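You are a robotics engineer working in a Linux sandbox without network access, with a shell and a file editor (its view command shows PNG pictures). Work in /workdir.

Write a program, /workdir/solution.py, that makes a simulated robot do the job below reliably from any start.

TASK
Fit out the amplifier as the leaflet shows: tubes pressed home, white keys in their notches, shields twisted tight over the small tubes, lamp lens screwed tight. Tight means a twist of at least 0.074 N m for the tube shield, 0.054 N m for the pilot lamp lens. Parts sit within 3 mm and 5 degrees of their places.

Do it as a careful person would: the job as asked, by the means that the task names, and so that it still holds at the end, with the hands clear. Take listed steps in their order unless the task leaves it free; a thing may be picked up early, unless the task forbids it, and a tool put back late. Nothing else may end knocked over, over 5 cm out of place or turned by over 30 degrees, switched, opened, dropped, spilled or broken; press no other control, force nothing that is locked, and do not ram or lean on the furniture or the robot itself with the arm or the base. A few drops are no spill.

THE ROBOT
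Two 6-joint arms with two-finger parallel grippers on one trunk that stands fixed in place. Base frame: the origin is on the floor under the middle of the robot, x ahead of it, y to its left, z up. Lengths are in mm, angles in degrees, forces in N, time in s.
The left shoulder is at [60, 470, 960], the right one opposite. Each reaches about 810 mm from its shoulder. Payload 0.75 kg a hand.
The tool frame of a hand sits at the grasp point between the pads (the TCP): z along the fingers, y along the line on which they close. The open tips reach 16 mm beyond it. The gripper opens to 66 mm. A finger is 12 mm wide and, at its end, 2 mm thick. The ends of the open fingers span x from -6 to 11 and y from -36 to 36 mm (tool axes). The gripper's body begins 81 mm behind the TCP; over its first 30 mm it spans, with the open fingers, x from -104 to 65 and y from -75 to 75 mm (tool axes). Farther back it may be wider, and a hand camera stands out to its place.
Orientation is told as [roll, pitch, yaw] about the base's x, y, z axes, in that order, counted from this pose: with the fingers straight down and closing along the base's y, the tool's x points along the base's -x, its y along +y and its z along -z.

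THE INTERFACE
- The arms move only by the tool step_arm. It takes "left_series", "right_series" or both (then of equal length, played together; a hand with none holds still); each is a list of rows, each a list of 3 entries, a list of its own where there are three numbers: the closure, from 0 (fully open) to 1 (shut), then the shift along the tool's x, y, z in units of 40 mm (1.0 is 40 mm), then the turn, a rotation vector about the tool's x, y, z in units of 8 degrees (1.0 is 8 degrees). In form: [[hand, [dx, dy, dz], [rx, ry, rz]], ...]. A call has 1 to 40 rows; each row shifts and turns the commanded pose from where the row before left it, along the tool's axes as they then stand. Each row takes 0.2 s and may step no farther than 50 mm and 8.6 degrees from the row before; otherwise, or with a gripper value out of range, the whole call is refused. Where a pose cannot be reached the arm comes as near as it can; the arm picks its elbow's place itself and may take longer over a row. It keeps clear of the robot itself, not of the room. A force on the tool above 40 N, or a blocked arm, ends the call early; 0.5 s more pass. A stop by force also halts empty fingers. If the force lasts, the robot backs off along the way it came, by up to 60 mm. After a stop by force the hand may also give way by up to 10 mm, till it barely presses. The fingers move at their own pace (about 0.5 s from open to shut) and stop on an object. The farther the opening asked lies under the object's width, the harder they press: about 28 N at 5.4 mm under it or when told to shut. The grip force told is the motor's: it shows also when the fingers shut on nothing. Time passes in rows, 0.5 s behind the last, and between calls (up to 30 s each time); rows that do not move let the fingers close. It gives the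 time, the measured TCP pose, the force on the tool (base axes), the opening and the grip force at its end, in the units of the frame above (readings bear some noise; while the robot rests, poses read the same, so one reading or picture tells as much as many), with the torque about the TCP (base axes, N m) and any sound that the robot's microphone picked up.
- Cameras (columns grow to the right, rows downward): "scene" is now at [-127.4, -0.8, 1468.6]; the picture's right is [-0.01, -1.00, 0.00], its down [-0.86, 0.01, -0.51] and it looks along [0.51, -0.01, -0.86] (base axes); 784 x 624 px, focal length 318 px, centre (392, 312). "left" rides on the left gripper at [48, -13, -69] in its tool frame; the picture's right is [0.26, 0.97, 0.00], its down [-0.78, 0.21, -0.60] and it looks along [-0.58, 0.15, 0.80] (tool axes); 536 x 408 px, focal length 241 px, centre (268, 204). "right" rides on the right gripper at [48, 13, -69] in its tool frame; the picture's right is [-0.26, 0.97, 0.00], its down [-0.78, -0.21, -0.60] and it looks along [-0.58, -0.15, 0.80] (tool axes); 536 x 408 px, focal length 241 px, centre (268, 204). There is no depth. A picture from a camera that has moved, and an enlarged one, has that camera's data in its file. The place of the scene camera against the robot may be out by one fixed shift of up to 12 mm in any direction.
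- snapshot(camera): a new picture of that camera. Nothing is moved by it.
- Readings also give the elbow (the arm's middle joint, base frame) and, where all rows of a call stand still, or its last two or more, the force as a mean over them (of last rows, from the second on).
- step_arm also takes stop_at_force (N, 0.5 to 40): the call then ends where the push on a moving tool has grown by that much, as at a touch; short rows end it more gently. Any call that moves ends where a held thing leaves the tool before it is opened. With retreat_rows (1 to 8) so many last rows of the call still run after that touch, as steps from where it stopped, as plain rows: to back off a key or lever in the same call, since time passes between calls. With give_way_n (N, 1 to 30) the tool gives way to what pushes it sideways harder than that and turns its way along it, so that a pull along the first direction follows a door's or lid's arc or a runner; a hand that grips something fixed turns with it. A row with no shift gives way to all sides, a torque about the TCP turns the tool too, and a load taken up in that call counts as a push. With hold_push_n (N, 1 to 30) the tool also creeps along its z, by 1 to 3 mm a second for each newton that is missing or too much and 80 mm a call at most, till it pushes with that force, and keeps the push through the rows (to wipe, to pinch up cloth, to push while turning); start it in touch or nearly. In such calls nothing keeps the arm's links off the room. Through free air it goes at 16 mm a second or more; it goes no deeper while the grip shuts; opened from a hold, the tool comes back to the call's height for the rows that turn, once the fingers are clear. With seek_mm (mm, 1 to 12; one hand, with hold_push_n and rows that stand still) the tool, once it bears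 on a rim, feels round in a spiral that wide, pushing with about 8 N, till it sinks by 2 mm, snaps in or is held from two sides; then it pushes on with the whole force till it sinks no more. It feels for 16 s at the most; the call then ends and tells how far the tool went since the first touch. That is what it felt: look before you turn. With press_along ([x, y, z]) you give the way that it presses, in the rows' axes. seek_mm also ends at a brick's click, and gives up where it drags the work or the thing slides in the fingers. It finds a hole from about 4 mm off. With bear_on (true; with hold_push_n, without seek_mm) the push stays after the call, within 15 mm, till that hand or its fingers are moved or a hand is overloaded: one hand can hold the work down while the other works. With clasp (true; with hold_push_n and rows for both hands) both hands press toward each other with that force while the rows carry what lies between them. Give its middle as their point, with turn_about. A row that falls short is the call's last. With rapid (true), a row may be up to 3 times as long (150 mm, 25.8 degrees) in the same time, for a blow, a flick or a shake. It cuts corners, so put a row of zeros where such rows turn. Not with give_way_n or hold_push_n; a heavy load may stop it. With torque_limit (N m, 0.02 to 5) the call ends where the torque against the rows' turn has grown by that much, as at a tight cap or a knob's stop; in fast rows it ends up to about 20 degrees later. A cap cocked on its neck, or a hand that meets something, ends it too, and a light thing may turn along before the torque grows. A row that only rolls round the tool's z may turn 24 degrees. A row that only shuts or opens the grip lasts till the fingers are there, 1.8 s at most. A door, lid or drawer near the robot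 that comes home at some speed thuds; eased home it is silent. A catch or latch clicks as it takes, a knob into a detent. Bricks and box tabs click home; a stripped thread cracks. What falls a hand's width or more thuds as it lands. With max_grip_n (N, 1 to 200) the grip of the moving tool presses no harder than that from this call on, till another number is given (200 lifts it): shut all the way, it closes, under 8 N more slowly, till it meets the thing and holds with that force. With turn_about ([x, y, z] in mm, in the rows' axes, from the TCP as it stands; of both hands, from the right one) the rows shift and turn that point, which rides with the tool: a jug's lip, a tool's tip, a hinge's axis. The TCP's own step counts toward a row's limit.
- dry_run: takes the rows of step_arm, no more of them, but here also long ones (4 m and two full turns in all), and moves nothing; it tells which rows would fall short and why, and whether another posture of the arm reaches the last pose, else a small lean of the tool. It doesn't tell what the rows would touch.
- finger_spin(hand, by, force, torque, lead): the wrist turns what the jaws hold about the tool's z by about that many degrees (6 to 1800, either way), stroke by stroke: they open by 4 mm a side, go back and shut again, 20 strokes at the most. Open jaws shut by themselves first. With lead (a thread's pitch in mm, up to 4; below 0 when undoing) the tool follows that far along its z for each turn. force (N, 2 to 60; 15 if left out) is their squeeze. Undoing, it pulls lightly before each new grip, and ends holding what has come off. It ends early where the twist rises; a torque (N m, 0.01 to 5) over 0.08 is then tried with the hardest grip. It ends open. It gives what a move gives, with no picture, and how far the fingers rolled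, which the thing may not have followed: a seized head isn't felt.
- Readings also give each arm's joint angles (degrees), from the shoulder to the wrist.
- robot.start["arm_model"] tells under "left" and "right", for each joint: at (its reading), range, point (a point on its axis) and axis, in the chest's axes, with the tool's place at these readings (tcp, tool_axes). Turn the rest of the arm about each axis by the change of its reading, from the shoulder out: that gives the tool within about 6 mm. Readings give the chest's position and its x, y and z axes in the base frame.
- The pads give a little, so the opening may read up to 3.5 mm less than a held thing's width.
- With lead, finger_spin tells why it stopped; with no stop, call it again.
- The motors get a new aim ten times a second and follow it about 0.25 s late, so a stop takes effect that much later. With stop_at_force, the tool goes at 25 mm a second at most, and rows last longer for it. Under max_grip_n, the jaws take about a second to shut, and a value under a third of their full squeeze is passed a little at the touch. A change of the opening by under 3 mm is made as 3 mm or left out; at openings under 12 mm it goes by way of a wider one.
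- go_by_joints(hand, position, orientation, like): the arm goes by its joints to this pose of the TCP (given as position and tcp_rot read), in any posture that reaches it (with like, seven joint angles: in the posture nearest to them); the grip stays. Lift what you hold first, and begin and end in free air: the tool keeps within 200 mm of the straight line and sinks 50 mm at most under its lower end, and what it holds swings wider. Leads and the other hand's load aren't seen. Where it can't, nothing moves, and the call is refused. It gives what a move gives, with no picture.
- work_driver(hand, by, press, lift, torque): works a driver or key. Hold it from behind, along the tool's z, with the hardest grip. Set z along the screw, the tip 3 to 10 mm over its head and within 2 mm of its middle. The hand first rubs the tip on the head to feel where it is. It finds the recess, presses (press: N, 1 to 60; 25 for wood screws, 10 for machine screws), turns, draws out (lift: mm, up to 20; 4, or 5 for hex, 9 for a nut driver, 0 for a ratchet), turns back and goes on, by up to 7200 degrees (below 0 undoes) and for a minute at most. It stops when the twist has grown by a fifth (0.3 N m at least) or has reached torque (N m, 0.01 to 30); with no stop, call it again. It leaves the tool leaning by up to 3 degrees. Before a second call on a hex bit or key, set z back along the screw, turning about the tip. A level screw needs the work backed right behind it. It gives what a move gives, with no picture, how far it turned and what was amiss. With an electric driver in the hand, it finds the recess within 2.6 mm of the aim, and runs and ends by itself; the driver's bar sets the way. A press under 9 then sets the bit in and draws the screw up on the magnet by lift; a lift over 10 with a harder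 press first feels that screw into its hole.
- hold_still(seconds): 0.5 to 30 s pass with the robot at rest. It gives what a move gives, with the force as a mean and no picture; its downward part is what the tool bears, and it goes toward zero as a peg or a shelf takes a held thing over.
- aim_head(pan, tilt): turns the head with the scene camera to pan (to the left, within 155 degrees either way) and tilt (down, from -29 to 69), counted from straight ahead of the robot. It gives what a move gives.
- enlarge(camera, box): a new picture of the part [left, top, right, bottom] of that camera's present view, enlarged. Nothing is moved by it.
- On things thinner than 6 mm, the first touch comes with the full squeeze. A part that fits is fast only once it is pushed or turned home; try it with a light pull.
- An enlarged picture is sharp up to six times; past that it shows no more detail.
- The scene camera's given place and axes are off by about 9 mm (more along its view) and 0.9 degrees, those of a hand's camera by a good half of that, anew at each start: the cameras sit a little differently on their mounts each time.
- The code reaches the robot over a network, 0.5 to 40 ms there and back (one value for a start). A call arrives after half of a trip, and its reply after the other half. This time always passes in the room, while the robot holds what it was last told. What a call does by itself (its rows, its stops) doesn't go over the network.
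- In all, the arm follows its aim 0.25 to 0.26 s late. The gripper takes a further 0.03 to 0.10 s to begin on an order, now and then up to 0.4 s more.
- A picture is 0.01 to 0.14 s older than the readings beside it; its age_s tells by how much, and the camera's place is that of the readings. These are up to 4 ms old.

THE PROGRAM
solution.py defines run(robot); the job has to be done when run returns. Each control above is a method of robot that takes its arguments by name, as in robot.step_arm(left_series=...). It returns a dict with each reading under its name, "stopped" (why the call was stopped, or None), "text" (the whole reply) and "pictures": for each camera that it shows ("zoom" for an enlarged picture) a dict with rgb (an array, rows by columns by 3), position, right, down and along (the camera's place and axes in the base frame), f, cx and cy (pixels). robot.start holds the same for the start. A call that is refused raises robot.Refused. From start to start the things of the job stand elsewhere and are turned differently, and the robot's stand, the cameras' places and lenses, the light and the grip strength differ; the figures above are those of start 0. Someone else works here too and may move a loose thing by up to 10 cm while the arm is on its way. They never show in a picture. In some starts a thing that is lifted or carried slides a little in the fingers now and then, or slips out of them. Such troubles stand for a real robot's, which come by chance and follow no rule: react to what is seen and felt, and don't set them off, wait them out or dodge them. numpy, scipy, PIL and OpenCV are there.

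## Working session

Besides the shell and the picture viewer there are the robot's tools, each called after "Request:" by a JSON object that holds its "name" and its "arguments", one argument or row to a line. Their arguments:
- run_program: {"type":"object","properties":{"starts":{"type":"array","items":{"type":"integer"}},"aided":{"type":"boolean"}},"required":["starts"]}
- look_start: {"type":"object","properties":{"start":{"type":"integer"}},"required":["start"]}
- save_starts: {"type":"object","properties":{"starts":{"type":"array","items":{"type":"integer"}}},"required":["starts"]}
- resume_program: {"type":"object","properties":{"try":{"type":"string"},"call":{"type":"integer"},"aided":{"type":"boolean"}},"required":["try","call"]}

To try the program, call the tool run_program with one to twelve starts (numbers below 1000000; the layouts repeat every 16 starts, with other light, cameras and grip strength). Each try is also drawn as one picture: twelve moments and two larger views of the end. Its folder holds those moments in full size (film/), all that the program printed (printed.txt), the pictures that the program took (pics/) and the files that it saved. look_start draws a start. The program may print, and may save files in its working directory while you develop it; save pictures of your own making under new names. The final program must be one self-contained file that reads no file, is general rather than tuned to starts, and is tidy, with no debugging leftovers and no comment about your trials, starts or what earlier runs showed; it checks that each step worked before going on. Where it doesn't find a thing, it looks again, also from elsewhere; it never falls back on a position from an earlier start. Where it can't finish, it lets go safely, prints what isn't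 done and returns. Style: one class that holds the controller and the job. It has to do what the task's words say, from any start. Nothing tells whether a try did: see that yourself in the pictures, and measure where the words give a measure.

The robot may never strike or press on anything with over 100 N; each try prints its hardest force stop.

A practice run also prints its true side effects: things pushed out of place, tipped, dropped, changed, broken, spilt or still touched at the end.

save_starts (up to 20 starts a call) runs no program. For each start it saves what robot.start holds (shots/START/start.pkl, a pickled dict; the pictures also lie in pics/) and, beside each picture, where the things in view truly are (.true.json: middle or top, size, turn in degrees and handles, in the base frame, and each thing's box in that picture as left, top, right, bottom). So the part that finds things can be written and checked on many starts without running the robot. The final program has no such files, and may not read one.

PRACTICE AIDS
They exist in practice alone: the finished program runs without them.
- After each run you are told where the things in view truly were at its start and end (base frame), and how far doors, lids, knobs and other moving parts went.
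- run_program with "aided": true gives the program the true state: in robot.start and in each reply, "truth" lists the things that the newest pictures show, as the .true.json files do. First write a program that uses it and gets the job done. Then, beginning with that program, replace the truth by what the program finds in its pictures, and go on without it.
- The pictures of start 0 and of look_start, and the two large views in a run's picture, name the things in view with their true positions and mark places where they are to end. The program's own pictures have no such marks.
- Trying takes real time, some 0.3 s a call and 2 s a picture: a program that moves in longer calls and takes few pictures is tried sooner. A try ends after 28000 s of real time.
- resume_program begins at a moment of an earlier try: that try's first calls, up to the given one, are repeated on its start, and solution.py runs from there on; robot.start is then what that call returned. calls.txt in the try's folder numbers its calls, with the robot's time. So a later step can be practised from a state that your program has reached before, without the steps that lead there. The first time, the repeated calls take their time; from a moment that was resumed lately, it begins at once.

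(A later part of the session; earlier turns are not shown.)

```bash
cd /workdir; wc -l *.py; cat geo.py
```

```text
    92 ba.py
    27 ba2.py
    15 bench.py
   136 ctl.py
    10 dev.py
    12 ds.py
    37 exp.py
    51 gba.py
   350 geo.py
    31 gt.py
   121 hooks.py
   710 job.py
    53 kin.py
     8 m.py
    13 mont.py
    51 mot.py
   313 parts.py
   241 plan.py
    20 rect.py
    25 selfcal.py
    15 show2.py
    15 showlog.py
     7 solution.py
    14 sv.py
    21 t1.py
    15 t1b.py
    17 t2.py
    11 t3.py
    26 t4.py
    20 t5.py
    19 t6.py
    27 t7.py
    19 thold.py
    42 tplan.py
    32 tsv.py
    20 tsv2.py
   127 vis.py
  2763 total
import re
from types import SimpleNamespace

import cv2
import numpy as np
from scipy.optimize import least_squares
from scipy.spatial import ConvexHull
from scipy.spatial.transform import Rotation

rng = np.random.default_rng(0)
UP = np.array([0.0, 0.0, 1.0])
TABLE = 740.0


class Bag(SimpleNamespace):
    """A record that equals only itself."""
    __eq__, __ne__, __hash__ = object.__eq__, object.__ne__, object.__hash__


# ---------------------------------------------------------------- poses (mm, degrees)


def unit(v):
    return v / np.maximum(np.linalg.norm(v, axis=-1, keepdims=True), 1e-9)


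def pose(R, p):
    T = np.zeros(np.broadcast_shapes(np.shape(R)[:-2], np.shape(p)[:-1]) + (4, 4))
    T[..., :3, :3], T[..., :3, 3], T[..., 3, 3] = R, p, 1
    return T


def shift(x, y, z):
    return pose(np.eye(3), np.stack(np.broadcast_arrays(x, y, z), -1))


def turn(axis, angle):
    """Pose turned about the x, y or z axis (0, 1, 2)."""
    a, i, j = np.radians(angle), (axis + 1) % 3, (axis + 2) % 3
    T = np.tile(np.eye(4), np.shape(a) + (1, 1))
    T[..., i, i] = T[..., j, j] = np.cos(a)
    T[..., j, i], T[..., i, j] = np.sin(a), -np.sin(a)
    return T


def inv(T):
    return np.linalg.inv(T)


def apply(T, points):
    return np.asarray(points, float) @ T[..., :3, :3].swapaxes(-1, -2) + (T[:3, 3] if T.ndim == 2 else T[..., None, :3, 3])


def moved(T, step, pivot=None):
    """T shifted by step[:3] and turned by the rotation vector step[3:] about the pivot, in base axes."""
    step = np.asarray(step, float)
    pivot = T[:3, 3] if pivot is None else pivot
    R = Rotation.from_rotvec(step[..., 3:], degrees=True).as_matrix()
    return pose(R @ T[:3, :3], R @ (T[:3, 3] - pivot) + pivot + step[..., :3])


def gap(A, B):
    """The step that moves A to B."""
    R = Rotation.from_matrix(B[..., :3, :3] @ A[..., :3, :3].swapaxes(-1, -2))
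    return np.concatenate([B[..., :3, 3] - A[..., :3, 3], R.as_rotvec(degrees=True)], -1)


def raised(T, height):
    return shift(0, 0, height) @ T


def angle_between(a, b):
    return np.degrees(np.arccos(np.clip(np.sum(a * b, -1), -1, 1)))


def heading(v):
    return np.degrees(np.arctan2(v[..., 1], v[..., 0]))


def wrapped(angle):
    return (angle + 180) % 360 - 180


def pointing(place, azimuth, tilt, roll=0):
    """Hand pose whose fingers lean by tilt from straight down toward the azimuth."""
    return pose(np.eye(3), place) @ turn(2, azimuth) @ turn(1, 180 - tilt) @ turn(2, roll)


# ---------------------------------------------------------------- arm kinematics

SIDES = {"left": 1, "right": -1}
UPPER_ARM, ELBOW_KINK, FOREARM, WRIST = np.hypot(300, 60), np.degrees(np.arctan2(60, 300)), 300.0, 199.7
JOINT_LOW, JOINT_HIGH = np.array([-170, -100, 27, -170, -101, -170]), np.array([170, 66, 172, 170, 122, 170])
FINGERS_IN_TOOL = shift(3.5, 0, -0.4)
TOOL_DOWN = turn(1, 180)


def shoulder(side):
    return np.array([60.0, 470.0 * SIDES[side], 960.0])


def joint_signs(side):
    return np.array([-1, 1, 1, -1, 1, -1]) if side == "left" else np.ones(6)


def forward(side, q):
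    """Tool pose for joint angles q."""
    q = np.moveaxis(q * joint_signs(side), -1, 0)
    return (shift(*shoulder(side)) @ turn(2, q[0]) @ turn(1, q[1] + ELBOW_KINK) @ shift(0, 0, UPPER_ARM)
            @ turn(1, q[2] - ELBOW_KINK) @ shift(0, 0, FOREARM) @ turn(2, q[3]) @ turn(1, q[4]) @ turn(2, q[5])
            @ shift(0, 0, WRIST))


def inverse(side, T):
    """Joint angles for the tool pose T, with the elbow up and the wrist bent forward."""
    w = T[..., :3, 3] - WRIST * T[..., :3, 2] - shoulder(side)
    cosine = np.clip((np.sum(w * w, -1) - UPPER_ARM ** 2 - FOREARM ** 2) / (2 * UPPER_ARM * FOREARM), -1, 1)
    bend = np.arccos(cosine)
    lean = np.degrees(np.arctan2(np.hypot(w[..., 0], w[..., 1]), w[..., 2])
                      - np.arctan2(FOREARM * np.sin(bend), UPPER_ARM + FOREARM * cosine))
    M = inv(turn(2, heading(w)) @ turn(1, lean + np.degrees(bend))) @ T
    roll, pitch = heading(M[..., :3, 2]), angle_between(M[..., :3, 2], UP)
    spin = np.degrees(np.arctan2(M[..., 2, 1], -M[..., 2, 0]))
    return np.stack([heading(w), lean - ELBOW_KINK, np.degrees(bend) + ELBOW_KINK, roll, pitch, spin], -1) * joint_signs(side)


def within_limits(q):
    return ((q > JOINT_LOW) & (q < JOINT_HIGH)).all(-1)


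def true_pose(side, q, error):
    """Pose of the fingers, given the arm's errors: 6 joint offsets, 6 of its stand, 6 of its hand."""
    middle = np.array([560.0, 0.0, TABLE])
    return (moved(np.eye(4), error[6:12], middle) @ forward(side, q + error[:6])
            @ moved(FINGERS_IN_TOOL, error[12:]))


def true_joints(side, T, error):
    middle = np.array([560.0, 0.0, TABLE])
    return inverse(side, inv(moved(np.eye(4), error[6:12], middle)) @ T @ inv(moved(FINGERS_IN_TOOL, error[12:]))) - error[:6]


ERROR_SIZES = np.array([0.7, 0.7, 0.7, 1.8, 1.8, 1.8, 12, 12, 3, 0.3, 0.3, 0.7, 0.4, 0.4, 0.5, 0.25, 0.25, 0.3])
STIFFNESS = np.array([300, 250, 400, 60, 110, 30])  # N m per radian


def play(side, q):
    """How far the aim must lead each joint to hold it against its weight, and to overcome its friction."""
    T = forward(side, q)
    reach = np.mean([np.hypot(*(T[:2, 3] - k * T[:2, 2] - shoulder(side)[:2])) for k in (0, WRIST)])
    return np.array([0, -0.00275 * reach, -0.45, 0, 0, 0]), np.array([0.18, 0.55 + 0.0012 * reach, 0.47, 0.17, 0.3, 0.2])


def jacobian(side, q):
    """Shift (mm) and turn (degrees) of the tool per degree of each joint."""
    return gap(forward(side, q), forward(side, q + 0.01 * np.eye(6))).T / 0.01


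# ---------------------------------------------------------------- convex solids, as rows of bounding planes


def hull(points):
    return np.unique(ConvexHull(points).equations.round(5), axis=0)


def grid(*axes):
    return np.stack(np.meshgrid(*axes, indexing="ij"), -1).reshape(-1, len(axes)).astype(float)


def ring(radius, z, at=(0, 0), n=12):
    a = np.arange(n) * 2 * np.pi / n
    return np.stack([at[0] + radius * np.cos(a), at[1] + radius * np.sin(a), np.full(n, z)], 1)


def block(x, y, z):
    return hull(grid(x, y, z))


def drum(radius, z0, z1, at=(0, 0)):
    return np.r_[ring(radius, z0, at), ring(radius, z1, at)]


def placed(T, solids):
    return [solid @ inv(T) for solid in solids]


def hidden(points, eye, solids, slack=0.4):
    """Which points lie behind a solid, seen from the eye."""
    out = np.zeros(len(points), bool)
    for solid in solids:
        rate = (points - eye) @ solid[:, :3].T
        cut = -(solid[:, :3] @ eye + solid[:, 3] + slack) / np.where(rate == 0, 1e-9, rate)
        out |= np.where(rate < 0, cut, 0).max(1).clip(0) < np.where(rate >= 0, cut, 1).min(1).clip(None, 1)
    return out


# ---------------------------------------------------------------- fitting models to pictures

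GREEN, LIGHT, WOOD, RED, AMBER, PALE, DARK, SOOT = range(8)
BLURS = (6, 3, 1.2, 0)


def camera_pose(position, right, down, along, **_):
    U, _, V = np.linalg.svd(np.stack([right, down, along], 1))
    return pose(U @ V, position)


def make_view(picture, eye, blocked=()):
    """A picture prepared for fitting: edge directions at several blurs, and maps of colour tones in -1..1."""
    rgb = cv2.GaussianBlur(np.asarray(picture["rgb"], np.float32), (0, 0), 0.8)
    gx, gy = cv2.Sobel(rgb, -1, 1, 0, scale=1 / 8), cv2.Sobel(rgb, -1, 0, 1, scale=1 / 8)
    xx, yy, xy, grey = (gx * gx).mean(2), (gy * gy).mean(2), (gx * gy).mean(2), rgb.mean(2)
    edge = np.dstack([xx - yy, 2 * xy]) / (cv2.dilate(xx + yy, np.ones((3, 3))) + (1.5 + 0.012 * grey) ** 2)[..., None]
    edges = [cv2.GaussianBlur(edge, (0, 0), b) * float(np.hypot(b / 1.2, 1)) ** 0.75 if b else edge for b in BLURS]
    (r, g, b), light = np.log(rgb + 6).transpose(2, 0, 1), np.log(grey + 6)
    level = light - np.percentile(light[::4, ::4], 85)
    wood, dark = (r - b - 0.26) / 0.12, -(level + 0.55) / 0.3
    tones = np.clip([(g - r - 0.05) / 0.1, (light - cv2.blur(light, (121, 121))) / 0.4, wood,
                     np.minimum(r - g - 0.55, 0.4 - g + b) / 0.1, np.minimum(r - g - 0.4, g - b - 0.45) / 0.1,
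                     np.minimum(-dark + 0.3, -wood), dark, np.minimum(dark + 0.5, -wood)], -1, 1)
    tones[[RED, AMBER]] = tones[[RED, AMBER]].clip(0)
    return Bag(eye=eye, f=picture["f"], centre=np.array([picture["cx"], picture["cy"]]) - 0.5, rgb=picture["rgb"],
               size=np.array(grey.shape[::-1]), edges=edges, tones=tones, blocked=list(blocked))


def pixels(view, points):
    C = (points - view.eye[:3, 3]) @ view.eye[:3, :3]
    return (C[..., :2] * (view.f / np.maximum(C[..., 2:], 1)) + view.centre).astype(np.float32)


def in_view(view, points, solids=()):
    uv = pixels(view, points)
    return ((uv > 2) & (uv < view.size - 3)).all(1) & ~hidden(points, view.eye[:3, 3], [*solids, *view.blocked])


def lookup(image, uv):
    return cv2.remap(image, np.ascontiguousarray(uv), None, cv2.INTER_LINEAR)


def segment(a, b, n):
    """Edge marks: rows of a point and the edge's direction there."""
    a, b = np.array(a, float), np.array(b, float)
    return np.c_[a + np.outer((np.arange(n) + 0.5) / n, b - a), np.tile(unit(b - a), (n, 1))]


def circle(radius, z, at=(0, 0), n=24):
    return np.c_[ring(radius, z, at, n), np.cross(UP, ring(1, 0, n=n))]


def flanks(eye, radius, z0, z1, at=(0, 0), n=6):
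    """The two outlines of an upright cylinder."""
    d = eye[:2] - at
    angles = np.arctan2(d[1], d[0]) + np.array([1, -1]) * np.arccos(min(1, radius / np.hypot(*d)))
    feet = at + radius * np.c_[np.cos(angles), np.sin(angles)]
    return np.vstack([segment((*p, z0), (*p, z1), n) for p in feet])


def spots(points, tone, weight):
    """Tone marks: rows of a point, the tone expected there and its weight (below 0: not that tone)."""
    return np.c_[points, np.tile([tone, weight], (len(points), 1))]


def visible_marks(view, model, T):
    solids = placed(T, model.opaque)
    return [m[in_view(view, apply(T, m[:, :3]), solids)] for m in model.marks(apply(inv(T), view.eye[:3, 3]))]


def evidence(view, marks, poses, level):
    """How well the marks agree with the picture at each of the (similar) poses."""
    edges, tones = marks
    total = np.zeros(len(poses))
    if len(edges):
        uv = pixels(view, apply(poses, edges[:, :3]))
        d = unit(pixels(view, apply(poses[0], edges[:, :3] + 0.5 * edges[:, 3:])) - uv[0])
        found = lookup(view.edges[level], uv)
        total += found[..., 0] @ (d[:, 1] ** 2 - d[:, 0] ** 2) - found[..., 1] @ (2 * d[:, 0] * d[:, 1])
    for tone in np.unique(tones[:, 3]):
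        chosen = tones[tones[:, 3] == tone]
        total += lookup(view.tones[int(tone)], pixels(view, apply(poses, chosen[:, :3]))) @ chosen[:, 4]
    return total


def fit(views, model, T, spread, pivot=None, levels=(0, 1, 1, 2, 2, 3, 3, 3), samples=120, rounds=4):
    """The model's pose near T that suits the views best; the columns of spread are the likely steps from T."""
    mean, root, best = np.zeros(spread.shape[1]), np.eye(spread.shape[1]), T
    weights = np.log(samples // 6 + 0.5) - np.log(np.arange(samples // 6) + 1)
    weights /= weights.sum()
    for level in levels:
        marks = [visible_marks(view, model, best) for view in views]
        for _ in range(rounds):
            Z = mean + np.r_[[0 * mean], rng.normal(size=(samples, len(mean)))] @ root.T
            poses = moved(T, Z @ spread.T, pivot)
            score = sum(evidence(v, m, poses, level) for v, m in zip(views, marks)) - np.sum(Z * Z, 1) / 2
            steps = Z[np.argsort(-score)[:len(weights)]] - mean
            mean = mean + weights @ steps
            root = np.linalg.cholesky(0.75 * (steps.T * weights) @ steps + 0.25 * root @ root.T)
        best = moved(T, spread @ mean, pivot)
    marks = [visible_marks(view, model, best) for view in views]
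    total = sum(evidence(v, m, best[None], -1)[0] for v, m in zip(views, marks))
    count = sum(len(edges) + np.abs(tones[:, 4]).sum() for edges, tones in marks)
    return Bag(T=best, score=total - mean @ mean / 2, match=total / max(count, 1), count=count)


# ---------------------------------------------------------------- the hand and the amplifier


def finger_solids(width):
    stations = (17, (-6, 6), (-0.5, 3)), (-50, (-37, 30), (3, 28)), (-80, (-30, 25), (5, 28))
    return [hull(np.vstack([grid(x, s * (width / 2 + np.array(y)), [z]) for z, x, y in stations])) for s in (1, -1)]


def finger_model(width):
    lines = (((-5.05, 0, 16), (5.05, 0, 16), 14), ((-5.05, 0, 16), (-18.2, 3.45, -24), 30),
             ((5.05, 1.67, 16), (13.1, 19.2, -24), 30), ((5.05, 0, 16), (12.6, 4.45, -24), 12))
    edges = np.vstack([segment(*((np.array([a, b]) + [0, width / 2, 0]) * [1, s, 1]), n) for a, b, n in lines for s in (1, -1)])
    return Bag(marks=lambda eye: (edges, np.zeros((0, 5))), opaque=[])


# The amplifier's frame: origin in the middle of its top, x toward its back, y to the left.
DECK = 55.0
PREAMP, OCTAL, PILOT = [(-46, 115), (-46, 45), (-46, -25)], [(32, 58), (32, 0), (32, -58)], (-46, -110)


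def amplifier_model():
    pieces = [grid((-80, 80), (-160, 160), (-DECK, 0)), drum(4.2, 0, 12.2, PILOT)]
    for s in (1, -1):
        pieces += [grid((21, 51), (95 * s, 155 * s), (0, 68)), grid((2, 70), (99 * s, 151 * s), (0, 63))]
    pieces += [drum(11.5, 0, 9.2, p) for p in PREAMP] + [drum(19.5, 0, 12, p) for p in OCTAL]
    knobs, leaflet = grid((-94, -80), (-150, 150), (-DECK, -8)), grid((105, 220), (-260, 260), (-DECK, 225))
    rims = [drum(20, 0, 17, p) for p in OCTAL] + [drum(11, 0, 4, PILOT)]
    edges = [segment((x, -159, 0), (x, 159, 0), 30) for x in (-79.6, 78.7)]
    edges += [segment((-79, y, 0), (79, y, 0), 16) for y in (-159.3, 159.3)]
    edges += [circle(10.85, 3.75, PILOT), circle(3.6, 12.2, PILOT, 10)]
    for p in PREAMP:
        edges += [circle(16, 2.1, p, 32), circle(11.55, 9.2, p), circle(6.55, 9.2, p, 20)]
    for p in OCTAL:
        arrow = (10.25, p[1], 0), (1.7, p[1] + 4.2, 0), (1.7, p[1] - 4.2, 0)
        edges += [circle(19.5, 0, p), circle(19.5, 16.8, p, 32), circle(16.4, 16.8, p), circle(10.3, 11.8, p, 20)]
        edges += [segment(arrow[i - 1], arrow[i], 5) for i in range(3)]
    across, along = np.arange(-72, 80, 12), np.arange(-150, 151, 12)
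    top = grid(across, along, [0])
    top = top[np.min([np.hypot(*(top[:, :2] - p).T) for p in PREAMP + OCTAL + [PILOT]], 0) > 22]
    tones = np.vstack([spots(top, GREEN, 0.2), spots(np.r_[grid((-88, 88), along, [0]), grid(across, (-168, 168), [0])], GREEN, -0.2),
                       spots(ring(7, 4, PILOT), GREEN, -0.3)] + [spots(ring(9, 9.2, p), LIGHT, 0.5) for p in PREAMP]
                      + [spots(ring(r, 16.8, p), GREEN, -0.3) for p in OCTAL for r in (8, 16)])
    return Bag(name="amplifier", marks=lambda eye: (np.vstack(edges + [flanks(eye, 19.5, 0, 16.8, p, 3) for p in OCTAL]), tones),
               opaque=[hull(p) for p in pieces], solids=[hull(p) for p in pieces], pieces=pieces + rims + [knobs, leaflet])


AMPLIFIER = amplifier_model()
```

```bash
cd /workdir; cat parts.py
```

```text
from geo import *

# ---------------------------------------------------------------- the loose things
# A part's frame: z up along its axis from the face on which it is seated, the white key toward -x.
# thread: degrees from its first catch to tight; entry: how far above its seat it can first touch.


def lathe_edges(eye, profile, sharp=()):
    """Outline and sharp rims of a turned body whose profile lists (radius, z) from the bottom up."""
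    r, z = np.array(profile, float).T
    out_r, out_z = np.diff(z), -np.diff(r)
    away, toward = np.hypot(*eye[:2]), np.arctan2(eye[1], eye[0])
    lead = out_r * r[:-1] - out_z * (eye[2] - z[:-1])
    marks = [np.zeros((0, 6))]
    for k in range(len(r) - 1):
        if k:
            rim = circle(r[k], z[k], n=32)
            below, above = (out_r[j] * (rim[:, :2] @ eye[:2]) / r[k] > lead[j] for j in (k - 1, k))
            marks.append(rim[below | above if k in sharp else below != above])
        if abs(lead[k]) < abs(out_r[k]) * away:
            for a in toward + np.array([1, -1]) * np.arccos(lead[k] / (out_r[k] * away)):
                ends = [(r[j] * np.cos(a), r[j] * np.sin(a), z[j]) for j in (k, k + 1)]
                marks.append(segment(*ends, int(np.hypot(out_r[k], out_z[k]) / 2.5) + 1))
    return np.vstack(marks)


def lathe_points(profile):
    return np.vstack([ring(r * 1.02, z) for r, z in profile])


def disc(radius, z0, z1):
    return [(0, z0), (radius, z0), (radius, z1), (0, z1)]


def facing(eye, radius, heights, angles=(-40, 0, 40)):
    """Points on the side of an upright cylinder that faces the eye."""
    a = np.radians(heading(eye) + np.array(angles))
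    return np.vstack([np.c_[radius * np.cos(a), radius * np.sin(a), np.full(len(a), z)] for z in heights])


def surround(eye, radius, z0, z1):
    """Points that appear just outside an upright cylinder."""
    centre = UP * (z0 + z1) / 2
    sight = unit(eye - centre)
    across = unit(np.cross(UP, sight))
    half = (z1 - z0) / 2 * np.hypot(*sight[:2]) + radius * abs(sight[2])
    offsets = np.r_[grid((-radius - 4, radius + 4), np.linspace(-0.7, 0.7, 5) * half, [0]),
                    grid(np.array([-0.5, 0, 0.5]) * radius, (-half - 4, half + 4), [0])]
    return centre + offsets @ np.array([across, np.cross(sight, across), sight])


def dome(radius, z0, top):
    return [(0, z0)] + [(radius * np.cos(a), z0 + (top - z0) * np.sin(a)) for a in (0, 0.5, 1.0)] + [(0, top)]


def tube_kind(name, glass, mica, micas, top, pins, base_tone=None):
    foot = 0 if base_tone is None else 25.4
    cap = dome(glass, top - 0.72 * glass - 1, top)
    bodies = [disc(mica, z - 0.3, z + 0.3) for z in micas] + [cap]
    base = [(0, 0), (15.9, 0), (15.9, 24), (14.6, foot), (0, foot)]

    def marks(eye):
        edges = [lathe_edges(eye, body) for body in bodies] + [lathe_edges(eye, [(glass, foot), (glass, cap[0][1])])]
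        edges += [segment(p + UP * (pins[1] + 1), p + UP * (0 if foot else 5), 5) for p in facing(eye, pins[0] - 1, [0], (-60, -25, 0, 25, 60))]
        plate = facing(eye, mica / 2, np.linspace(micas[0] + 3, micas[1] - 2, 6), (-60, 0, 60))
        outside, weight = surround(eye, 15.9 if foot else glass, 0, top), 0.9 if base_tone == SOOT else 0.6
        tones = [spots(plate, SOOT, 0.3), spots(plate, DARK, 0.4), spots(outside, SOOT, -weight), spots(outside, DARK, -0.4),
                 spots(facing(eye, glass * 1.03, cap[0][1] + np.array([0.5, 2.5])), WOOD, -0.6)]
        if foot:
            edges.append(lathe_edges(eye, base, (1,)))
            shell = facing(eye, 16.3, (4, 9, 15, 21), (-50, -17, 17, 50))
            tones += [spots(shell, RED, 2.5)] if base_tone == RED else [spots(shell, DARK, 0.7), spots(shell, RED, -2)]
        return np.vstack(edges), np.vstack(tones)

    opaque = [hull(lathe_points(body)) for body in bodies + [base] * (foot > 0)]
    pieces = [lathe_points([(glass, foot)] + cap[1:]), lathe_points(disc(pins[0], pins[1], 0))] + [lathe_points(base)] * (foot > 0)
    return Bag(name=name, marks=marks, opaque=opaque, pieces=pieces, radius=glass, girth=15.9 if foot else glass,
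               low=pins[1], top=top, keyed=foot > 0, thread=0, entry=-pins[1])


def shield_kind():
    can = [(0, 0), (13.6, 0), (13.2, 3.4), (13.2, 58), (11.5, 60), (0, 60)]

    def marks(eye):
        holes = [circle(11.85, 0, n=28)] * int(eye[2] < 0) + [circle(4.9, 60, n=16)] * int(eye[2] > 60)
        skin = facing(eye, 13.7, np.linspace(5, 55, 7))
        return np.vstack([lathe_edges(eye, can, (1, 4))] + holes), np.vstack([spots(skin, PALE, 0.8), spots(surround(eye, 13.4, 0, 60), PALE, -1)])

    return Bag(name="shield", marks=marks, opaque=[hull(lathe_points(can)) + [0, 0, 0, 0.3]], pieces=[lathe_points(can)],
               radius=13.2, girth=13.4, low=0, top=60, keyed=False, thread=90, entry=57)


def lens_kind():
    collar, jewel = disc(9.3, 0, 11.9), [(0, 11.9), (7.85, 11.9), (7.25, 14.6), (4.6, 17.2), (0, 18)]

    def marks(eye):
        edges = [lathe_edges(eye, collar, (2,)), lathe_edges(eye, jewel, (1,))] + [circle(4.5, 0, n=16)] * int(eye[2] < 0)
        tones = [spots(np.r_[ring(7.6, 14.4), ring(4.7, 17.6, n=6)], AMBER, 2), spots(facing(eye, 9.6, (3, 8)), AMBER, -1)]
        return np.vstack(edges), np.vstack(tones)

    return Bag(name="lens", marks=marks, opaque=[hull(lathe_points(p)) for p in (collar, jewel)],
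               pieces=[lathe_points(collar[1:3] + jewel[2:])], radius=9.3, girth=9.3, low=0, top=18, keyed=False,
               thread=1080, entry=10)


def box_edges(x, y, z, counts):
    corner = grid(x, y, z)
    return np.vstack([segment(corner[i], corner[i | k], counts[k // 2]) for i in range(8) for k in (1, 2, 4) if not i & k])


def key_model():
    box = (-19.75, -15.9), (-2.7, 2.7), (0.7, 22)
    white = np.r_[grid([-20], (-1.2, 1.2), np.linspace(3, 20, 6)), grid([-18], (-3, 3), np.linspace(3, 20, 6))]
    marks = box_edges(*box, (8, 3, 2)), np.vstack([spots(white, DARK, -0.6), spots(white, PALE, 0.6), spots(white, RED, -0.2)])
    return Bag(marks=lambda eye: marks, opaque=[block(*box), hull(drum(16.2, 0, 25))], corners=grid(*box))


def slab_kind(name, half_x, half_y, height, holes=(), wooden=1):
    box = (-half_x, half_x), (-half_y, half_y), (0, height)
    face = grid(np.linspace(-0.9, 0.9, 6) * half_x, np.linspace(-0.95, 0.95, 10) * half_y, [height + 0.5])
    edges = np.vstack([box_edges(*box, (3, half_y // 3, half_x // 3))] + [circle(r, height, at) for r, at in holes])
    around = box_edges((-half_x - 9, half_x + 9), (-half_y - 9, half_y + 9), (height, height + 1), (0, 5, 4))[:, :3]
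    tones = np.vstack([spots(face, WOOD, 0.5 * wooden), spots(around, WOOD, 0.5)])
    return Bag(name=name, marks=lambda eye: (edges, tones), opaque=[block(*box)], pieces=[grid(*box)], top=height, low=0)


POWER = tube_kind("power tube", 14.45, 12.5, (31.4, 61.9), 78, (9.8, -11), SOOT)
RECTIFIER = tube_kind("rectifier", 14.45, 12.5, (31.4, 49.9), 66, (9.8, -11), RED)
SMALL = tube_kind("small tube", 10.5, 9.0, (7.3, 34.7), 47, (5.6, -7))
SHIELD, LENS, KEY = shield_kind(), lens_kind(), key_model()
HOLES = [(10.3, (27.5, y)) for y in (70, 0, -70)] + [(6.6, (-32, y)) for y in (70, 0, -70)]
HOLDER, BOARD = slab_kind("holder", 60, 105, 19, HOLES), slab_kind("board", 60, 85, 9, wooden=-1)
for _kind in (POWER, RECTIFIER, SMALL, SHIELD, LENS, HOLDER, BOARD):
    _kind.solids = [hull(points) for points in _kind.pieces]


def middle(kind, T):
    return apply(T, [[0, 0, (kind.low + kind.top) / 2]])[..., 0, :]


def lying(kind, direction, lean=90):
    """Pose of a part about its middle, with its top leaning toward the direction."""
    return turn(2, direction) @ turn(1, lean) @ shift(0, 0, -(kind.low + kind.top) / 2)


def steps(T, place, lean, spin=0):
    """Likely steps of a thing from T: shifts (three sizes), leans of its axis and a turn about it."""
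    spread = np.zeros((6, 6))
    spread[:3, :3], spread[3:, 3:] = np.diag(np.broadcast_to(place, 3)), T[:3, :3] * [lean, lean, spin]
    return spread[:, np.abs(spread).sum(0) > 0]


def merit(view, model, T, level=-1):
    """Evidence for the model at T, less what marks gather by chance."""
    edges, tones = marks = visible_marks(view, model, T)
    return evidence(view, marks, T[None], level)[0] - 0.15 * (len(edges) + np.abs(tones[:, 4]).sum())


def scan(view, model, attitudes, places, level, keep, apart=12):
    """The best few poses of the model among all attitudes at all places."""
    found = []
    cells = np.floor(places[:, :2] / 160).astype(int)
    for cell in np.unique(cells, axis=0):
        near = places[(cells == cell).all(1)]
        for attitude in attitudes:
            T = shift(*near.mean(0)) @ attitude
            marks = [m[::2] for m in model.marks(apply(inv(T), view.eye[:3, 3]))]
            marks = [m[~hidden(m[:, :3], apply(inv(T), view.eye[:3, 3]), model.opaque)] for m in marks]
            poses = shift(*near.T) @ attitude
            score = evidence(view, marks, poses, level)
            for _ in range(3):
                i = np.argmax(score)
                found.append((score[i], poses[i], near[i]))
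                score[np.linalg.norm(near - near[i], axis=1) < apart] = -np.inf
    best = []
    for _, T, place in sorted(found, key=lambda f: -f[0]):
        if all(np.linalg.norm(place - p) > apart or angle_between(T[:3, 2], B[:3, 2]) > 50 for B, p in best):
            best.append((T, place))
            if len(best) == keep:
                break
    return [T for T, _ in best]


def mosaic(tiles):
    """Enlarged pictures of one camera view as one picture."""
    cx, cy = (max(t[key] for t in tiles) for key in ("cx", "cy"))
    size = [int(max(c - t[key] + t["rgb"].shape[axis] for t in tiles)) for c, key, axis in ((cx, "cx", 1), (cy, "cy", 0))]
    rgb = np.zeros((size[1], size[0], 3), np.uint8)
    for t in tiles:
        offset = np.array([[1, 0, cx - t["cx"]], [0, 1, cy - t["cy"]]])
        cv2.warpAffine(np.asarray(t["rgb"], np.uint8), offset, size, rgb, cv2.INTER_NEAREST, cv2.BORDER_TRANSPARENT)
    return dict(tiles[0], rgb=rgb, cx=cx, cy=cy)


def find_amplifier(view, level_camera):
    """The amplifier's pose. As it stands level on the table, it can serve to correct the camera's height and lean."""
    places = grid(np.arange(380, 780, 8), np.arange(-300, 300, 8), [TABLE + DECK])
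    places = places[lookup(view.tones[GREEN], pixels(view, places[None] - [12, 0, 0]))[0] > 0]
    if not len(places):
        return None
    T = scan(view, AMPLIFIER, turn(2, np.arange(-30, 31, 3)), places, 0, 1)[0]
    found = fit([view], AMPLIFIER, T, steps(T, (8, 8, 12 * level_camera), 1.2 * level_camera, 2))
    level = shift(*found.T[:2, 3], TABLE + DECK) @ turn(2, heading(found.T[:3, 0]))
    eye = level @ inv(found.T) @ view.eye
    back = shift(*(view.eye - eye)[:2, 3], 0)
    view.eye = back @ eye
    return back @ level if found.match > 0.3 else None


def find_slab(view, kind):
    places = grid(np.arange(300, 740, 6), np.arange(-600, 600, 6), [TABLE])
    places = places[in_view(view, places + UP * kind.top)]
    found = [fit([view], kind, T, steps(T, (4, 4, 0), 0, 3), rounds=2)
             for T in scan(view, kind, turn(2, np.arange(-36, 37, 4)), places, 0, 6, 25)]
    return max(found, key=lambda f: f.score)


def upright(T):
    return T[2, 2] > 0.8


def lowest(kind, T):
    return apply(T, np.vstack(kind.pieces))[:, 2].min()


def footing(slabs, kind, T, eye, floor):
    """Slides a part along the line of sight until it rests on the floor, on the board or in one of the holder's holes."""
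    centre = middle(kind, T)

    def resting(height):
        return shift(*((centre - eye) * (height - lowest(kind, T)) / (centre - eye)[2])) @ T

    for slab in slabs:
        sunk = slab.kind is HOLDER and upright(T)
        P = resting(TABLE + slab.kind.top + kind.low * sunk)
        at = apply(inv(slab.T), middle(kind, P))
        if floor == TABLE and (np.abs(at[:2]) < slab.kind.pieces[0][-1, :2]).all() and (sunk or slab.kind is BOARD):
            return P
    return resting(floor)


def guess_parts(view, kind, area, slabs, floor, keep):
    """Likely poses of a kind in one view; the area lists places (x, y) over a floor of that height."""
    eye, found = view.eye[:3, 3], []
    scale = view.f / np.linalg.norm(eye - [*area.mean(0), floor])
    tone = view.tones[AMBER if kind is LENS else PALE if kind is SHIELD else DARK]
    near, far, slack = (np.ones((2 * int(mm * scale) + 1,) * 2, np.uint8) for mm in (2 if kind is LENS else 4, 22, 7))
    cue = cv2.dilate(cv2.morphologyEx(cv2.blur(tone, near.shape), cv2.MORPH_TOPHAT, far), slack)
    around = np.arange(0, 360, 30 if kind is LENS else 10)
    standing = lying(kind, np.r_[0, around[::6]], np.r_[0, 0 * around[::6] + 25])
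    for height, attitudes in ((kind.girth + 3, lying(kind, around)), ((kind.top - kind.low) / 2 + 6, standing)):
        places = np.c_[area, np.full(len(area), floor + height)]
        places = places[in_view(view, places)]
        u, v = pixels(view, places).astype(int).T
        places = places[cue[v, u] > 0.3]
        if len(places):
            found += scan(view, kind, attitudes, places, int(scale < 2), keep)
    found = [fit([view], kind, T, steps(T, (2.5, 2.5, 0), 6), middle(kind, T), (1, 2, 2), 60, 3).T for T in found]
    return [Bag(kind=kind, T=footing(slabs, kind, T, eye, floor)) for T in found]


def promising_places(view, kinds, area, slabs, floor):
    """Middles of what may be parts of these kinds, the likeliest first."""
    guesses = [g for kind in dict.fromkeys(kinds) for g in guess_parts(view, kind, area, slabs, floor, 4 + 3 * kinds.count(kind))]
    view, places = Bag(**{**vars(view), "blocked": list(view.blocked)}), []
    while guesses and len(places) < 2 * len(kinds) + 2:
        merits = [merit(view, g.kind, g.T) for g in guesses]
        if max(merits) < 10:
            break
        best = guesses.pop(int(np.argmax(merits)))
        places.append(middle(best.kind, best.T))
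        outline = apply(best.T, np.vstack(best.kind.pieces))
        view.blocked.append(hull(np.r_[outline, (outline + view.eye[:3, 3]) / 2]))
    return places


def end_for_end(kind, T):
    return T @ shift(0, 0, kind.low + kind.top) @ turn(0, 180)


def squared(kind, T):
    """The nearest pose in which the part stands exactly upright or lies exactly level."""
    axis = UP if upright(T) else unit(T[:3, 2] * [1, 1, 0])
    return moved(T, np.r_[0, 0, 0, unit(np.cross(T[:3, 2], axis)) * angle_between(T[:3, 2], axis)], middle(kind, T))


def identify(views, kinds, place, slabs, floor):
    """The part that close views show near the place, with the merit and the match of its fit."""
    area = place[:2] + grid(*[np.arange(-27, 28, 3)] * 2)

    def refined(kind, T, samples=120, lean=4):
        found = fit(views, kind, T, steps(T, (2, 2, 3), lean), middle(kind, T), (0, 1, 2, 3), samples, 3)
        return Bag(kind=kind, T=found.T, match=found.match, merit=sum(merit(view, kind, found.T) for view in views))

    guesses = [g for kind in dict.fromkeys(kinds) for view in views[-2:] for g in guess_parts(view, kind, area, slabs, floor, 2)]
    guesses.sort(key=lambda g: -sum(merit(view, g.kind, g.T, 1) for view in views))
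    if not guesses:
        return None
    best = max((refined(g.kind, g.T, 60) for g in guesses[:8]), key=lambda f: f.merit)
    trials = [best.T] + [end_for_end(best.kind, best.T) @ shift(0, 0, z) for z in (-4, 0, 4) if not upright(best.T)]
    best = max((refined(best.kind, T) for T in trials), key=lambda f: f.merit)
    if upright(best.T) or best.kind is LENS:
        square = refined(best.kind, squared(best.kind, best.T), lean=0)
        best = square if square.merit > 0.75 * best.merit else best
    return best


def find_key(views, T):
    """The tube's pose turned to where its white key is seen, and the evidence for that."""
    turned = T @ turn(2, np.arange(0, 360, 4))
    T = max(turned, key=lambda P: sum(merit(view, KEY, P, 2) for view in views))
    T = fit(views, KEY, T, steps(T, 0.2, 0, 3), levels=(2, 3, 3), samples=48).T
    return T, sum(merit(view, KEY, T) for view in views)
```

```bash
cd /workdir; cat plan.py
```

```text
from parts import *

# ---------------------------------------------------------------- room for the hand

MARGINS = (0, 1, 2, 3, 5, 8, 12)
CROWDING = np.array([np.inf, 40, 16, 8, 4, 1.5, 0.5, 0])  # cost by the number of margins that are kept
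MAP_CORNER, MAP_SIZE = np.array([100, -800]), np.array([800, 1600])
HOVER = 70.0


def terrain(things):
    """For each margin, the height that a point must keep over every square millimetre of the table."""
    heights = np.full(MAP_SIZE, TABLE, np.float32)
    for points in (apply(thing.T, piece) for thing in things for piece in thing.kind.pieces):
        solid = hull(points)
        low, high = (np.clip(v[:2] - MAP_CORNER, 0, MAP_SIZE - 1).astype(int) for v in (points.min(0), points.max(0) + 1))
        cells = grid(*map(np.arange, low, high + 1)).astype(int)
        up = np.where(np.abs(solid[:, 2]) < 1e-4, 1e-4, solid[:, 2])
        z = -((cells + MAP_CORNER + 0.5) @ solid[:, :2].T + solid[:, 3]) / up
        top, bottom = z[:, up > 0].min(1), z[:, up < 0].max(1)
        np.maximum.at(heights, tuple(cells[top >= bottom].T), top[top >= bottom])
    maps = []
    for margin, more in zip(MARGINS, np.diff(MARGINS, prepend=0)):
        heights = cv2.dilate(heights, cv2.getStructuringElement(cv2.MORPH_ELLIPSE, (2 * int(more) + 1,) * 2))
        maps.append(heights + 0.5 + margin / 4)
    return maps


def room(maps, poses, points):
    """How many of the margins the points keep at each pose; they keep them all the way up from there, too."""
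    kept = np.zeros(len(poses), int)
    for first in range(0, len(poses), 500):
        at = apply(poses[first:first + 500], points)
        cells = np.clip(at[..., :2] - MAP_CORNER, 0, MAP_SIZE - 1).astype(int) @ [MAP_SIZE[1], 1]
        free = np.arange(len(at))
        for heights in maps:
            free = free[(at[free, :, 2] > heights.ravel()[cells[free]]).all(1)]
            kept[first + free] += 1
    return kept


def crust(*spans):
    """Points on the faces of a box, with an allowance."""
    axes = [np.linspace(a - 5, b + 5, int((b - a + 10) / 19) + 2) for a, b in spans]
    points = grid(*axes)
    return points[((points == points.min(0)) | (points == points.max(0))).any(1)]


BODY = np.vstack([crust((-25, 25), (-75, 75), (-108, -81)), crust((-45, 12), (-30, 30), (-150, -100)),
                  crust((38, 60), (-23, 23), (-98, -76)), crust((-104, -70), (-30, 30), (-140, -102)),
                  crust((-122, -115), (-30, 30), (-130, -120))] + [ring(45, z) for z in np.arange(-245, -150, 18)])


def hand_points(width):
    z = np.array([16, 13, 9, 4, -2, -9, -16, -24, -33, -42, -51, -61, -71, -81])
    back, front, inner, outer = (np.interp(-z, (-16, 24, 50, 81), v) for v in
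                                 ((-5.5, -18, -28, -38), (5.5, 13, 19, 25), (0, 3.5, 5, 5), (2.2, 19, 29, 29)))
    finger = np.vstack([np.c_[x, y + width / 2, z] for x in (back, (back + front) / 2, front) for y in (inner, outer)])
    return np.vstack([finger, finger * [1, -1, 1], BODY])


def strain(q):
    """Cost of a posture: it grows toward the joints' limits and toward a straight wrist."""
    spare, bend = np.minimum(q - JOINT_LOW, JOINT_HIGH - q).min(-1), q[..., 4]
    return np.where((spare > 2) & (bend > 10), np.interp(spare, (2, 6, 14), (8, 2, 0)) + np.interp(bend, (10, 20, 35), (8, 2, 0)), np.inf)


def reach_costs(arm, poses, rise=HOVER):
    """Cost of coming straight down to each pose."""
    low, high = (true_joints(arm.side, T, arm.error) for T in (poses, raised(poses, rise)))
    return np.where(np.abs(high - low).max(-1) < 50, np.maximum(strain(low), strain(high) / 2), np.inf)


def pose_costs(arm, maps, poses, width, usable=True):
    costs = np.where(usable, reach_costs(arm, poses), np.inf)
    usable = np.isfinite(costs)
    costs[usable] += CROWDING[room(maps, poses[usable], hand_points(width))]
    return costs


# ---------------------------------------------------------------- grasps

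AZIMUTHS = np.arange(0, 360, 10)
REGRASP = 12.0
CRADLE = 1.3  # opening of fingertips that rest on top of a lying part, in radii
SLACKS = ((14, 0), (9, 2), (5, 6))  # how much wider than the part the fingers open, and the cost of that


def grasp_table(heights, depths):
    """Hand poses in a part's frame, by shape of grasp and azimuth, and the cost of each shape; the best values come first."""
    index = grid(range(len(heights)), range(len(depths)), range(0, 101, 10), (0, 180))
    height, depth = np.take(heights, index[:, 0].astype(int)), np.take(depths, index[:, 1].astype(int))
    tilt, roll = index[:, 2:].T
    poses = pointing(np.outer(height, UP)[:, None], AZIMUTHS, tilt[:, None], roll[:, None]) @ shift(0, 0, -depth[:, None])
    eyes = apply(poses[:, 0], [(48, 0, -69)])[:, 0]
    endwise = np.interp(angle_between(unit(eyes - np.outer(height, UP)), UP), (10, 35), (7, 0)) + (roll == 180)
    foot = inv(poses[:, 0])[:, :3, 3] - (48, 0, -69)
    cut_off = np.interp(np.degrees(np.arctan2(foot[:, 0], foot[:, 2])), (-4, 10), (0, 4))
    return poses, (index[:, 0] + 2 * index[:, 1] + np.interp(tilt, (50, 70, 100), (0, 1, 5)) + endwise + cut_off)[:, None]


for _kind, _heights, _depths in ((POWER, (45, 53, 37, 61), (6, 12)), (RECTIFIER, (42, 35, 50), (6, 12)),
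                                 (SMALL, (29, 20, 35, 9), (9, 12.5)), (SHIELD, (42, 51, 30, 18, 8), (7, 12)),
                                 (LENS, (7, 9), (11.5, 13))):
    _kind.grasps, _kind.grasp_costs = grasp_table(_heights, _depths)
    _kind.cradles = [35] if _kind.keyed else [0.45 * _kind.top]


def opening(kind, slack):
    return 2 * kind.radius + slack


def varied(costs, variety):
    """Costs with a random share, so that a move that has failed is not simply made again."""
    return costs + variety * rng.random(np.shape(costs)[0]).reshape(-1, *[1] * (np.ndim(costs) - 1))


def plan_transfer(arms, maps, part, seat, spot, variety):
    """The best next move of a part: onto its seat, or else to the spot, where it is set down for a better grasp."""
    kind, count = part.kind, len(AZIMUTHS)
    under = 0 if upright(part.T) else heading(-part.T[2, :3])
    G = turn(2, under) @ kind.grasps
    above = np.abs(wrapped(AZIMUTHS)) <= (180 if upright(part.T) else 40)
    skew = 0 if upright(part.T) else np.abs(wrapped(AZIMUTHS)) / 10
    standing = shift(*spot, TABLE - kind.low)
    beds = shift(*spot, TABLE + kind.girth) @ lying(kind, np.arange(0, 360, 30))
    level = kind.grasps[:, 0]
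    tables = []
    for arm in arms:
        takes = np.array([pose_costs(arm, maps, part.T @ G, opening(kind, slack), above) + extra for slack, extra in SLACKS])
        tables.append(Bag(arm=arm, take=takes.min(0) + varied(kind.grasp_costs, variety) + skew, slack=takes.argmin(0),
                          put=pose_costs(arm, maps, seat @ G, opening(kind, 8)),
                          stand=pose_costs(arm, maps, standing @ G, opening(kind, 14)),
                          lay=pose_costs(arm, maps, beds[:, None] @ level, opening(kind, 14))))
    turned = (np.arange(count) + np.arange(count)[:, None]) % count  # [spin, azimuth]
    if kind.keyed:
        from_standing = np.min([(t.stand[:, turned] + (t.put + kind.grasp_costs)[:, None]).min((0, 2)) for t in tables], 0)
        from_standing = np.minimum(from_standing, from_standing.min() + REGRASP)
    else:
        from_standing = np.full(count, min((t.stand.min(1) + (t.put + kind.grasp_costs).min(1)).min() for t in tables))
    from_lying = np.min([(t.lay + np.minimum((t.stand + kind.grasp_costs).min(1) + REGRASP + from_standing.min(),
                                             np.inf if kind.keyed else (t.put + kind.grasp_costs).min(1))).min(1) for t in tables], 0)
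    moves = []

    def offer(table, costs, goals, final):
        shape, goal, azimuth = np.unravel_index(np.argmin(costs), costs.shape)
        moves.append(Bag(cost=costs.min(), arm=table.arm, grasp=G[shape, azimuth], goal=goals[goal], final=final,
                         slack=SLACKS[table.slack[shape, azimuth]][0], first=table.take[shape, azimuth]))

    spins = turn(2, AZIMUTHS)
    for t in tables:
        take = t.take[:, None]
        if not kind.keyed:
            offer(t, take + t.put[:, turned], seat @ spins, True)
        elif part.key_seen:
            offer(t, take + t.put[:, None], [seat], True)
        offer(t, take + t.stand[:, turned] + REGRASP + from_standing[:, None], standing @ spins, False)
        if not upright(part.T):
            offer(t, take + (t.lay.T + REGRASP + from_lying)[..., None] + 4 * skew, beds @ turn(2, -under), False)
    return min(moves, key=lambda move: move.cost)


def plan_rest(arm, maps, spot):
    """The best pose at the spot, standing or lying, for the part that the arm holds."""
    kind = arm.part.kind
    standing = shift(*spot, TABLE - kind.low) @ turn(2, AZIMUTHS)
    beds = shift(*spot, TABLE + kind.girth) @ lying(kind, AZIMUTHS) @ turn(2, -heading(arm.grasp[:3, 2]))
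    goals = np.r_[standing, beds]
    costs = pose_costs(arm, maps, goals @ arm.grasp, opening(kind, 14)) + np.repeat([0, 5], len(AZIMUTHS))
    return goals[np.argmin(costs)]


def plan_drag(arms, maps, part, variety):
    """The best way to drag a lying part, cradled between the fingertips, to where the fingers have room beside it."""
    kind = part.kind
    frame = part.T @ turn(2, heading(-part.T[2, :3]))
    ways = np.array([length * ring(1, 0, n=24) for length in (12, 20, 30, 45, 60, 80, 105, 130)]).reshape(-1, 3)
    along = np.linspace(0, 1, 9)[1:]
    core = np.vstack([ring(kind.radius - 3, z) for z in np.linspace(2, kind.top - 4, 9)] + [ring(3, kind.low + 3)])
    core = apply(raised(part.T, 2), core)
    ways = ways[[room(maps[:1], shift(*np.outer(along, way).T), core).all() for way in ways]]
    cradles = [frame @ pointing(UP * height, lean, tilt, 180) @ shift(0, 0, -16 - 0.7 * kind.radius / np.cos(np.radians(tilt - 90)))
               for height in kind.cradles for lean in (0, -15, 15, -30, 30) for tilt in (90, 70, 110, 50, 130)]
    ease = np.tile(np.add.outer([0, 2, 2, 6, 6], [0, 1, 1, 4, 4]).ravel(), len(kind.cradles))
    ease = varied(ease, variety)
    grasps = kind.grasps[::2, 0]
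    moves = []
    for arm in arms if len(ways) else ():
        start = pose_costs(arm, maps, np.array(cradles), CRADLE * kind.radius) + ease
        after = pose_costs(arm, maps, shift(*ways.T)[:, None] @ frame @ grasps, opening(kind, 14)) + kind.grasp_costs[::2, 0]
        after = np.sort(after, 1)[:, :6].mean(1) + np.linalg.norm(ways, axis=1) / 25 + 3 * np.abs(unit(ways) @ part.T[:3, 2])
        for i in np.argsort(start)[:8]:
            for j in np.argsort(after)[:8]:
                swept = pose_costs(arm, maps, shift(*np.outer(along, ways[j]).T) @ cradles[i], CRADLE * kind.radius).max()
                moves.append(Bag(cost=max(start[i], swept + ease[i]) + after[j], arm=arm, start=cradles[i], way=ways[j]))
    return min(moves, key=lambda move: move.cost, default=Bag(cost=np.inf))


def plan_twist(arms, maps, part, variety):
    """The hand poses of the best clockwise stroke round a part on its seat."""
    kind, best = part.kind, Bag(cost=np.inf)
    poses = part.T @ kind.grasps
    for arm in arms:
        costs = varied(pose_costs(arm, maps, poses, opening(kind, 10)), variety)
        q = true_joints(arm.side, poses, arm.error)
        costs[np.abs(q - np.roll(q, 1, 1)).max(-1) > 30] = np.inf
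        worst = costs
        for length in range(1, 13):
            worst = np.maximum(worst, np.roll(costs, length, 1))
            total = worst + kind.grasp_costs + (20 + kind.thread / 6) / length
            shape, first = np.unravel_index(np.argmin(total), total.shape)
            if total.min() < best.cost:
                best = Bag(cost=total.min(), arm=arm, stroke=part.T @ turn(2, -np.arange(0, 10 * length + 1, 5)) @ kind.grasps[shape, first])
    return best


def plan_view(arm, maps, target, solids, q, earlier=(), distance=110):
    """Joint angles for a clear, steep view of the target that differs from the earlier ones (camera places)."""
    azimuth, tilt, roll = grid(range(0, 360, 15), range(0, 70, 15), (0, 180)).T
    poses = pointing(target, azimuth, tilt, roll) @ shift(0, 0, -distance)
    eyes, joints = (poses @ arm.mount)[:, :3, 3], true_joints(arm.side, poses, arm.error)
    costs = strain(joints) / 2 + np.abs(joints - q).max(-1) / 60 + np.abs(angle_between(unit(eyes - target), UP) - 27) / 5
    costs += 3 * CROWDING[room(maps, raised(poses, -25), hand_points(66))]
    costs += 30 * np.array([hidden(target + ring(22, 0), eye, solids).mean() for eye in eyes])
    for eye in earlier:
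        costs += np.interp(angle_between(unit(eyes - target), unit(eye - target)), (0, 45), (25, 0))
    return joints[np.argmin(costs)] if np.isfinite(costs).any() else None


def plan_way(arm, maps, points, start, goal):
    """Ways by the joints from start to goal, lifted at the shoulder by more or less; the best first."""
    ways = []
    for lift in (0, 5, 10, 16, 24, 34, 45):
        corners = np.array([start, start, goal, goal]) - np.outer([0, lift, lift, 0], np.eye(6)[1])
        if within_limits(corners[1:3]).all() or not lift:
            poses = true_pose(arm.side, np.vstack([np.linspace(a, b, n) for a, b, n in zip(corners, corners[1:], (15, 70, 15))]), arm.error)
            away = np.min([np.linalg.norm(gap(poses, end) * [1, 1, 1, 2, 2, 2], axis=1) for end in poses[[0, -1]]], 0)
            kept = room(maps, raised(poses, -np.minimum(away / 3, 35)), points)
            if kept.min() >= min(kept[0], kept[-1], 4):
                ways.append((CROWDING[kept.clip(1)].max() + lift / 50, corners[1:] if lift else corners[3:]))
    return [way for _, way in sorted(ways, key=lambda w: w[0])]
```

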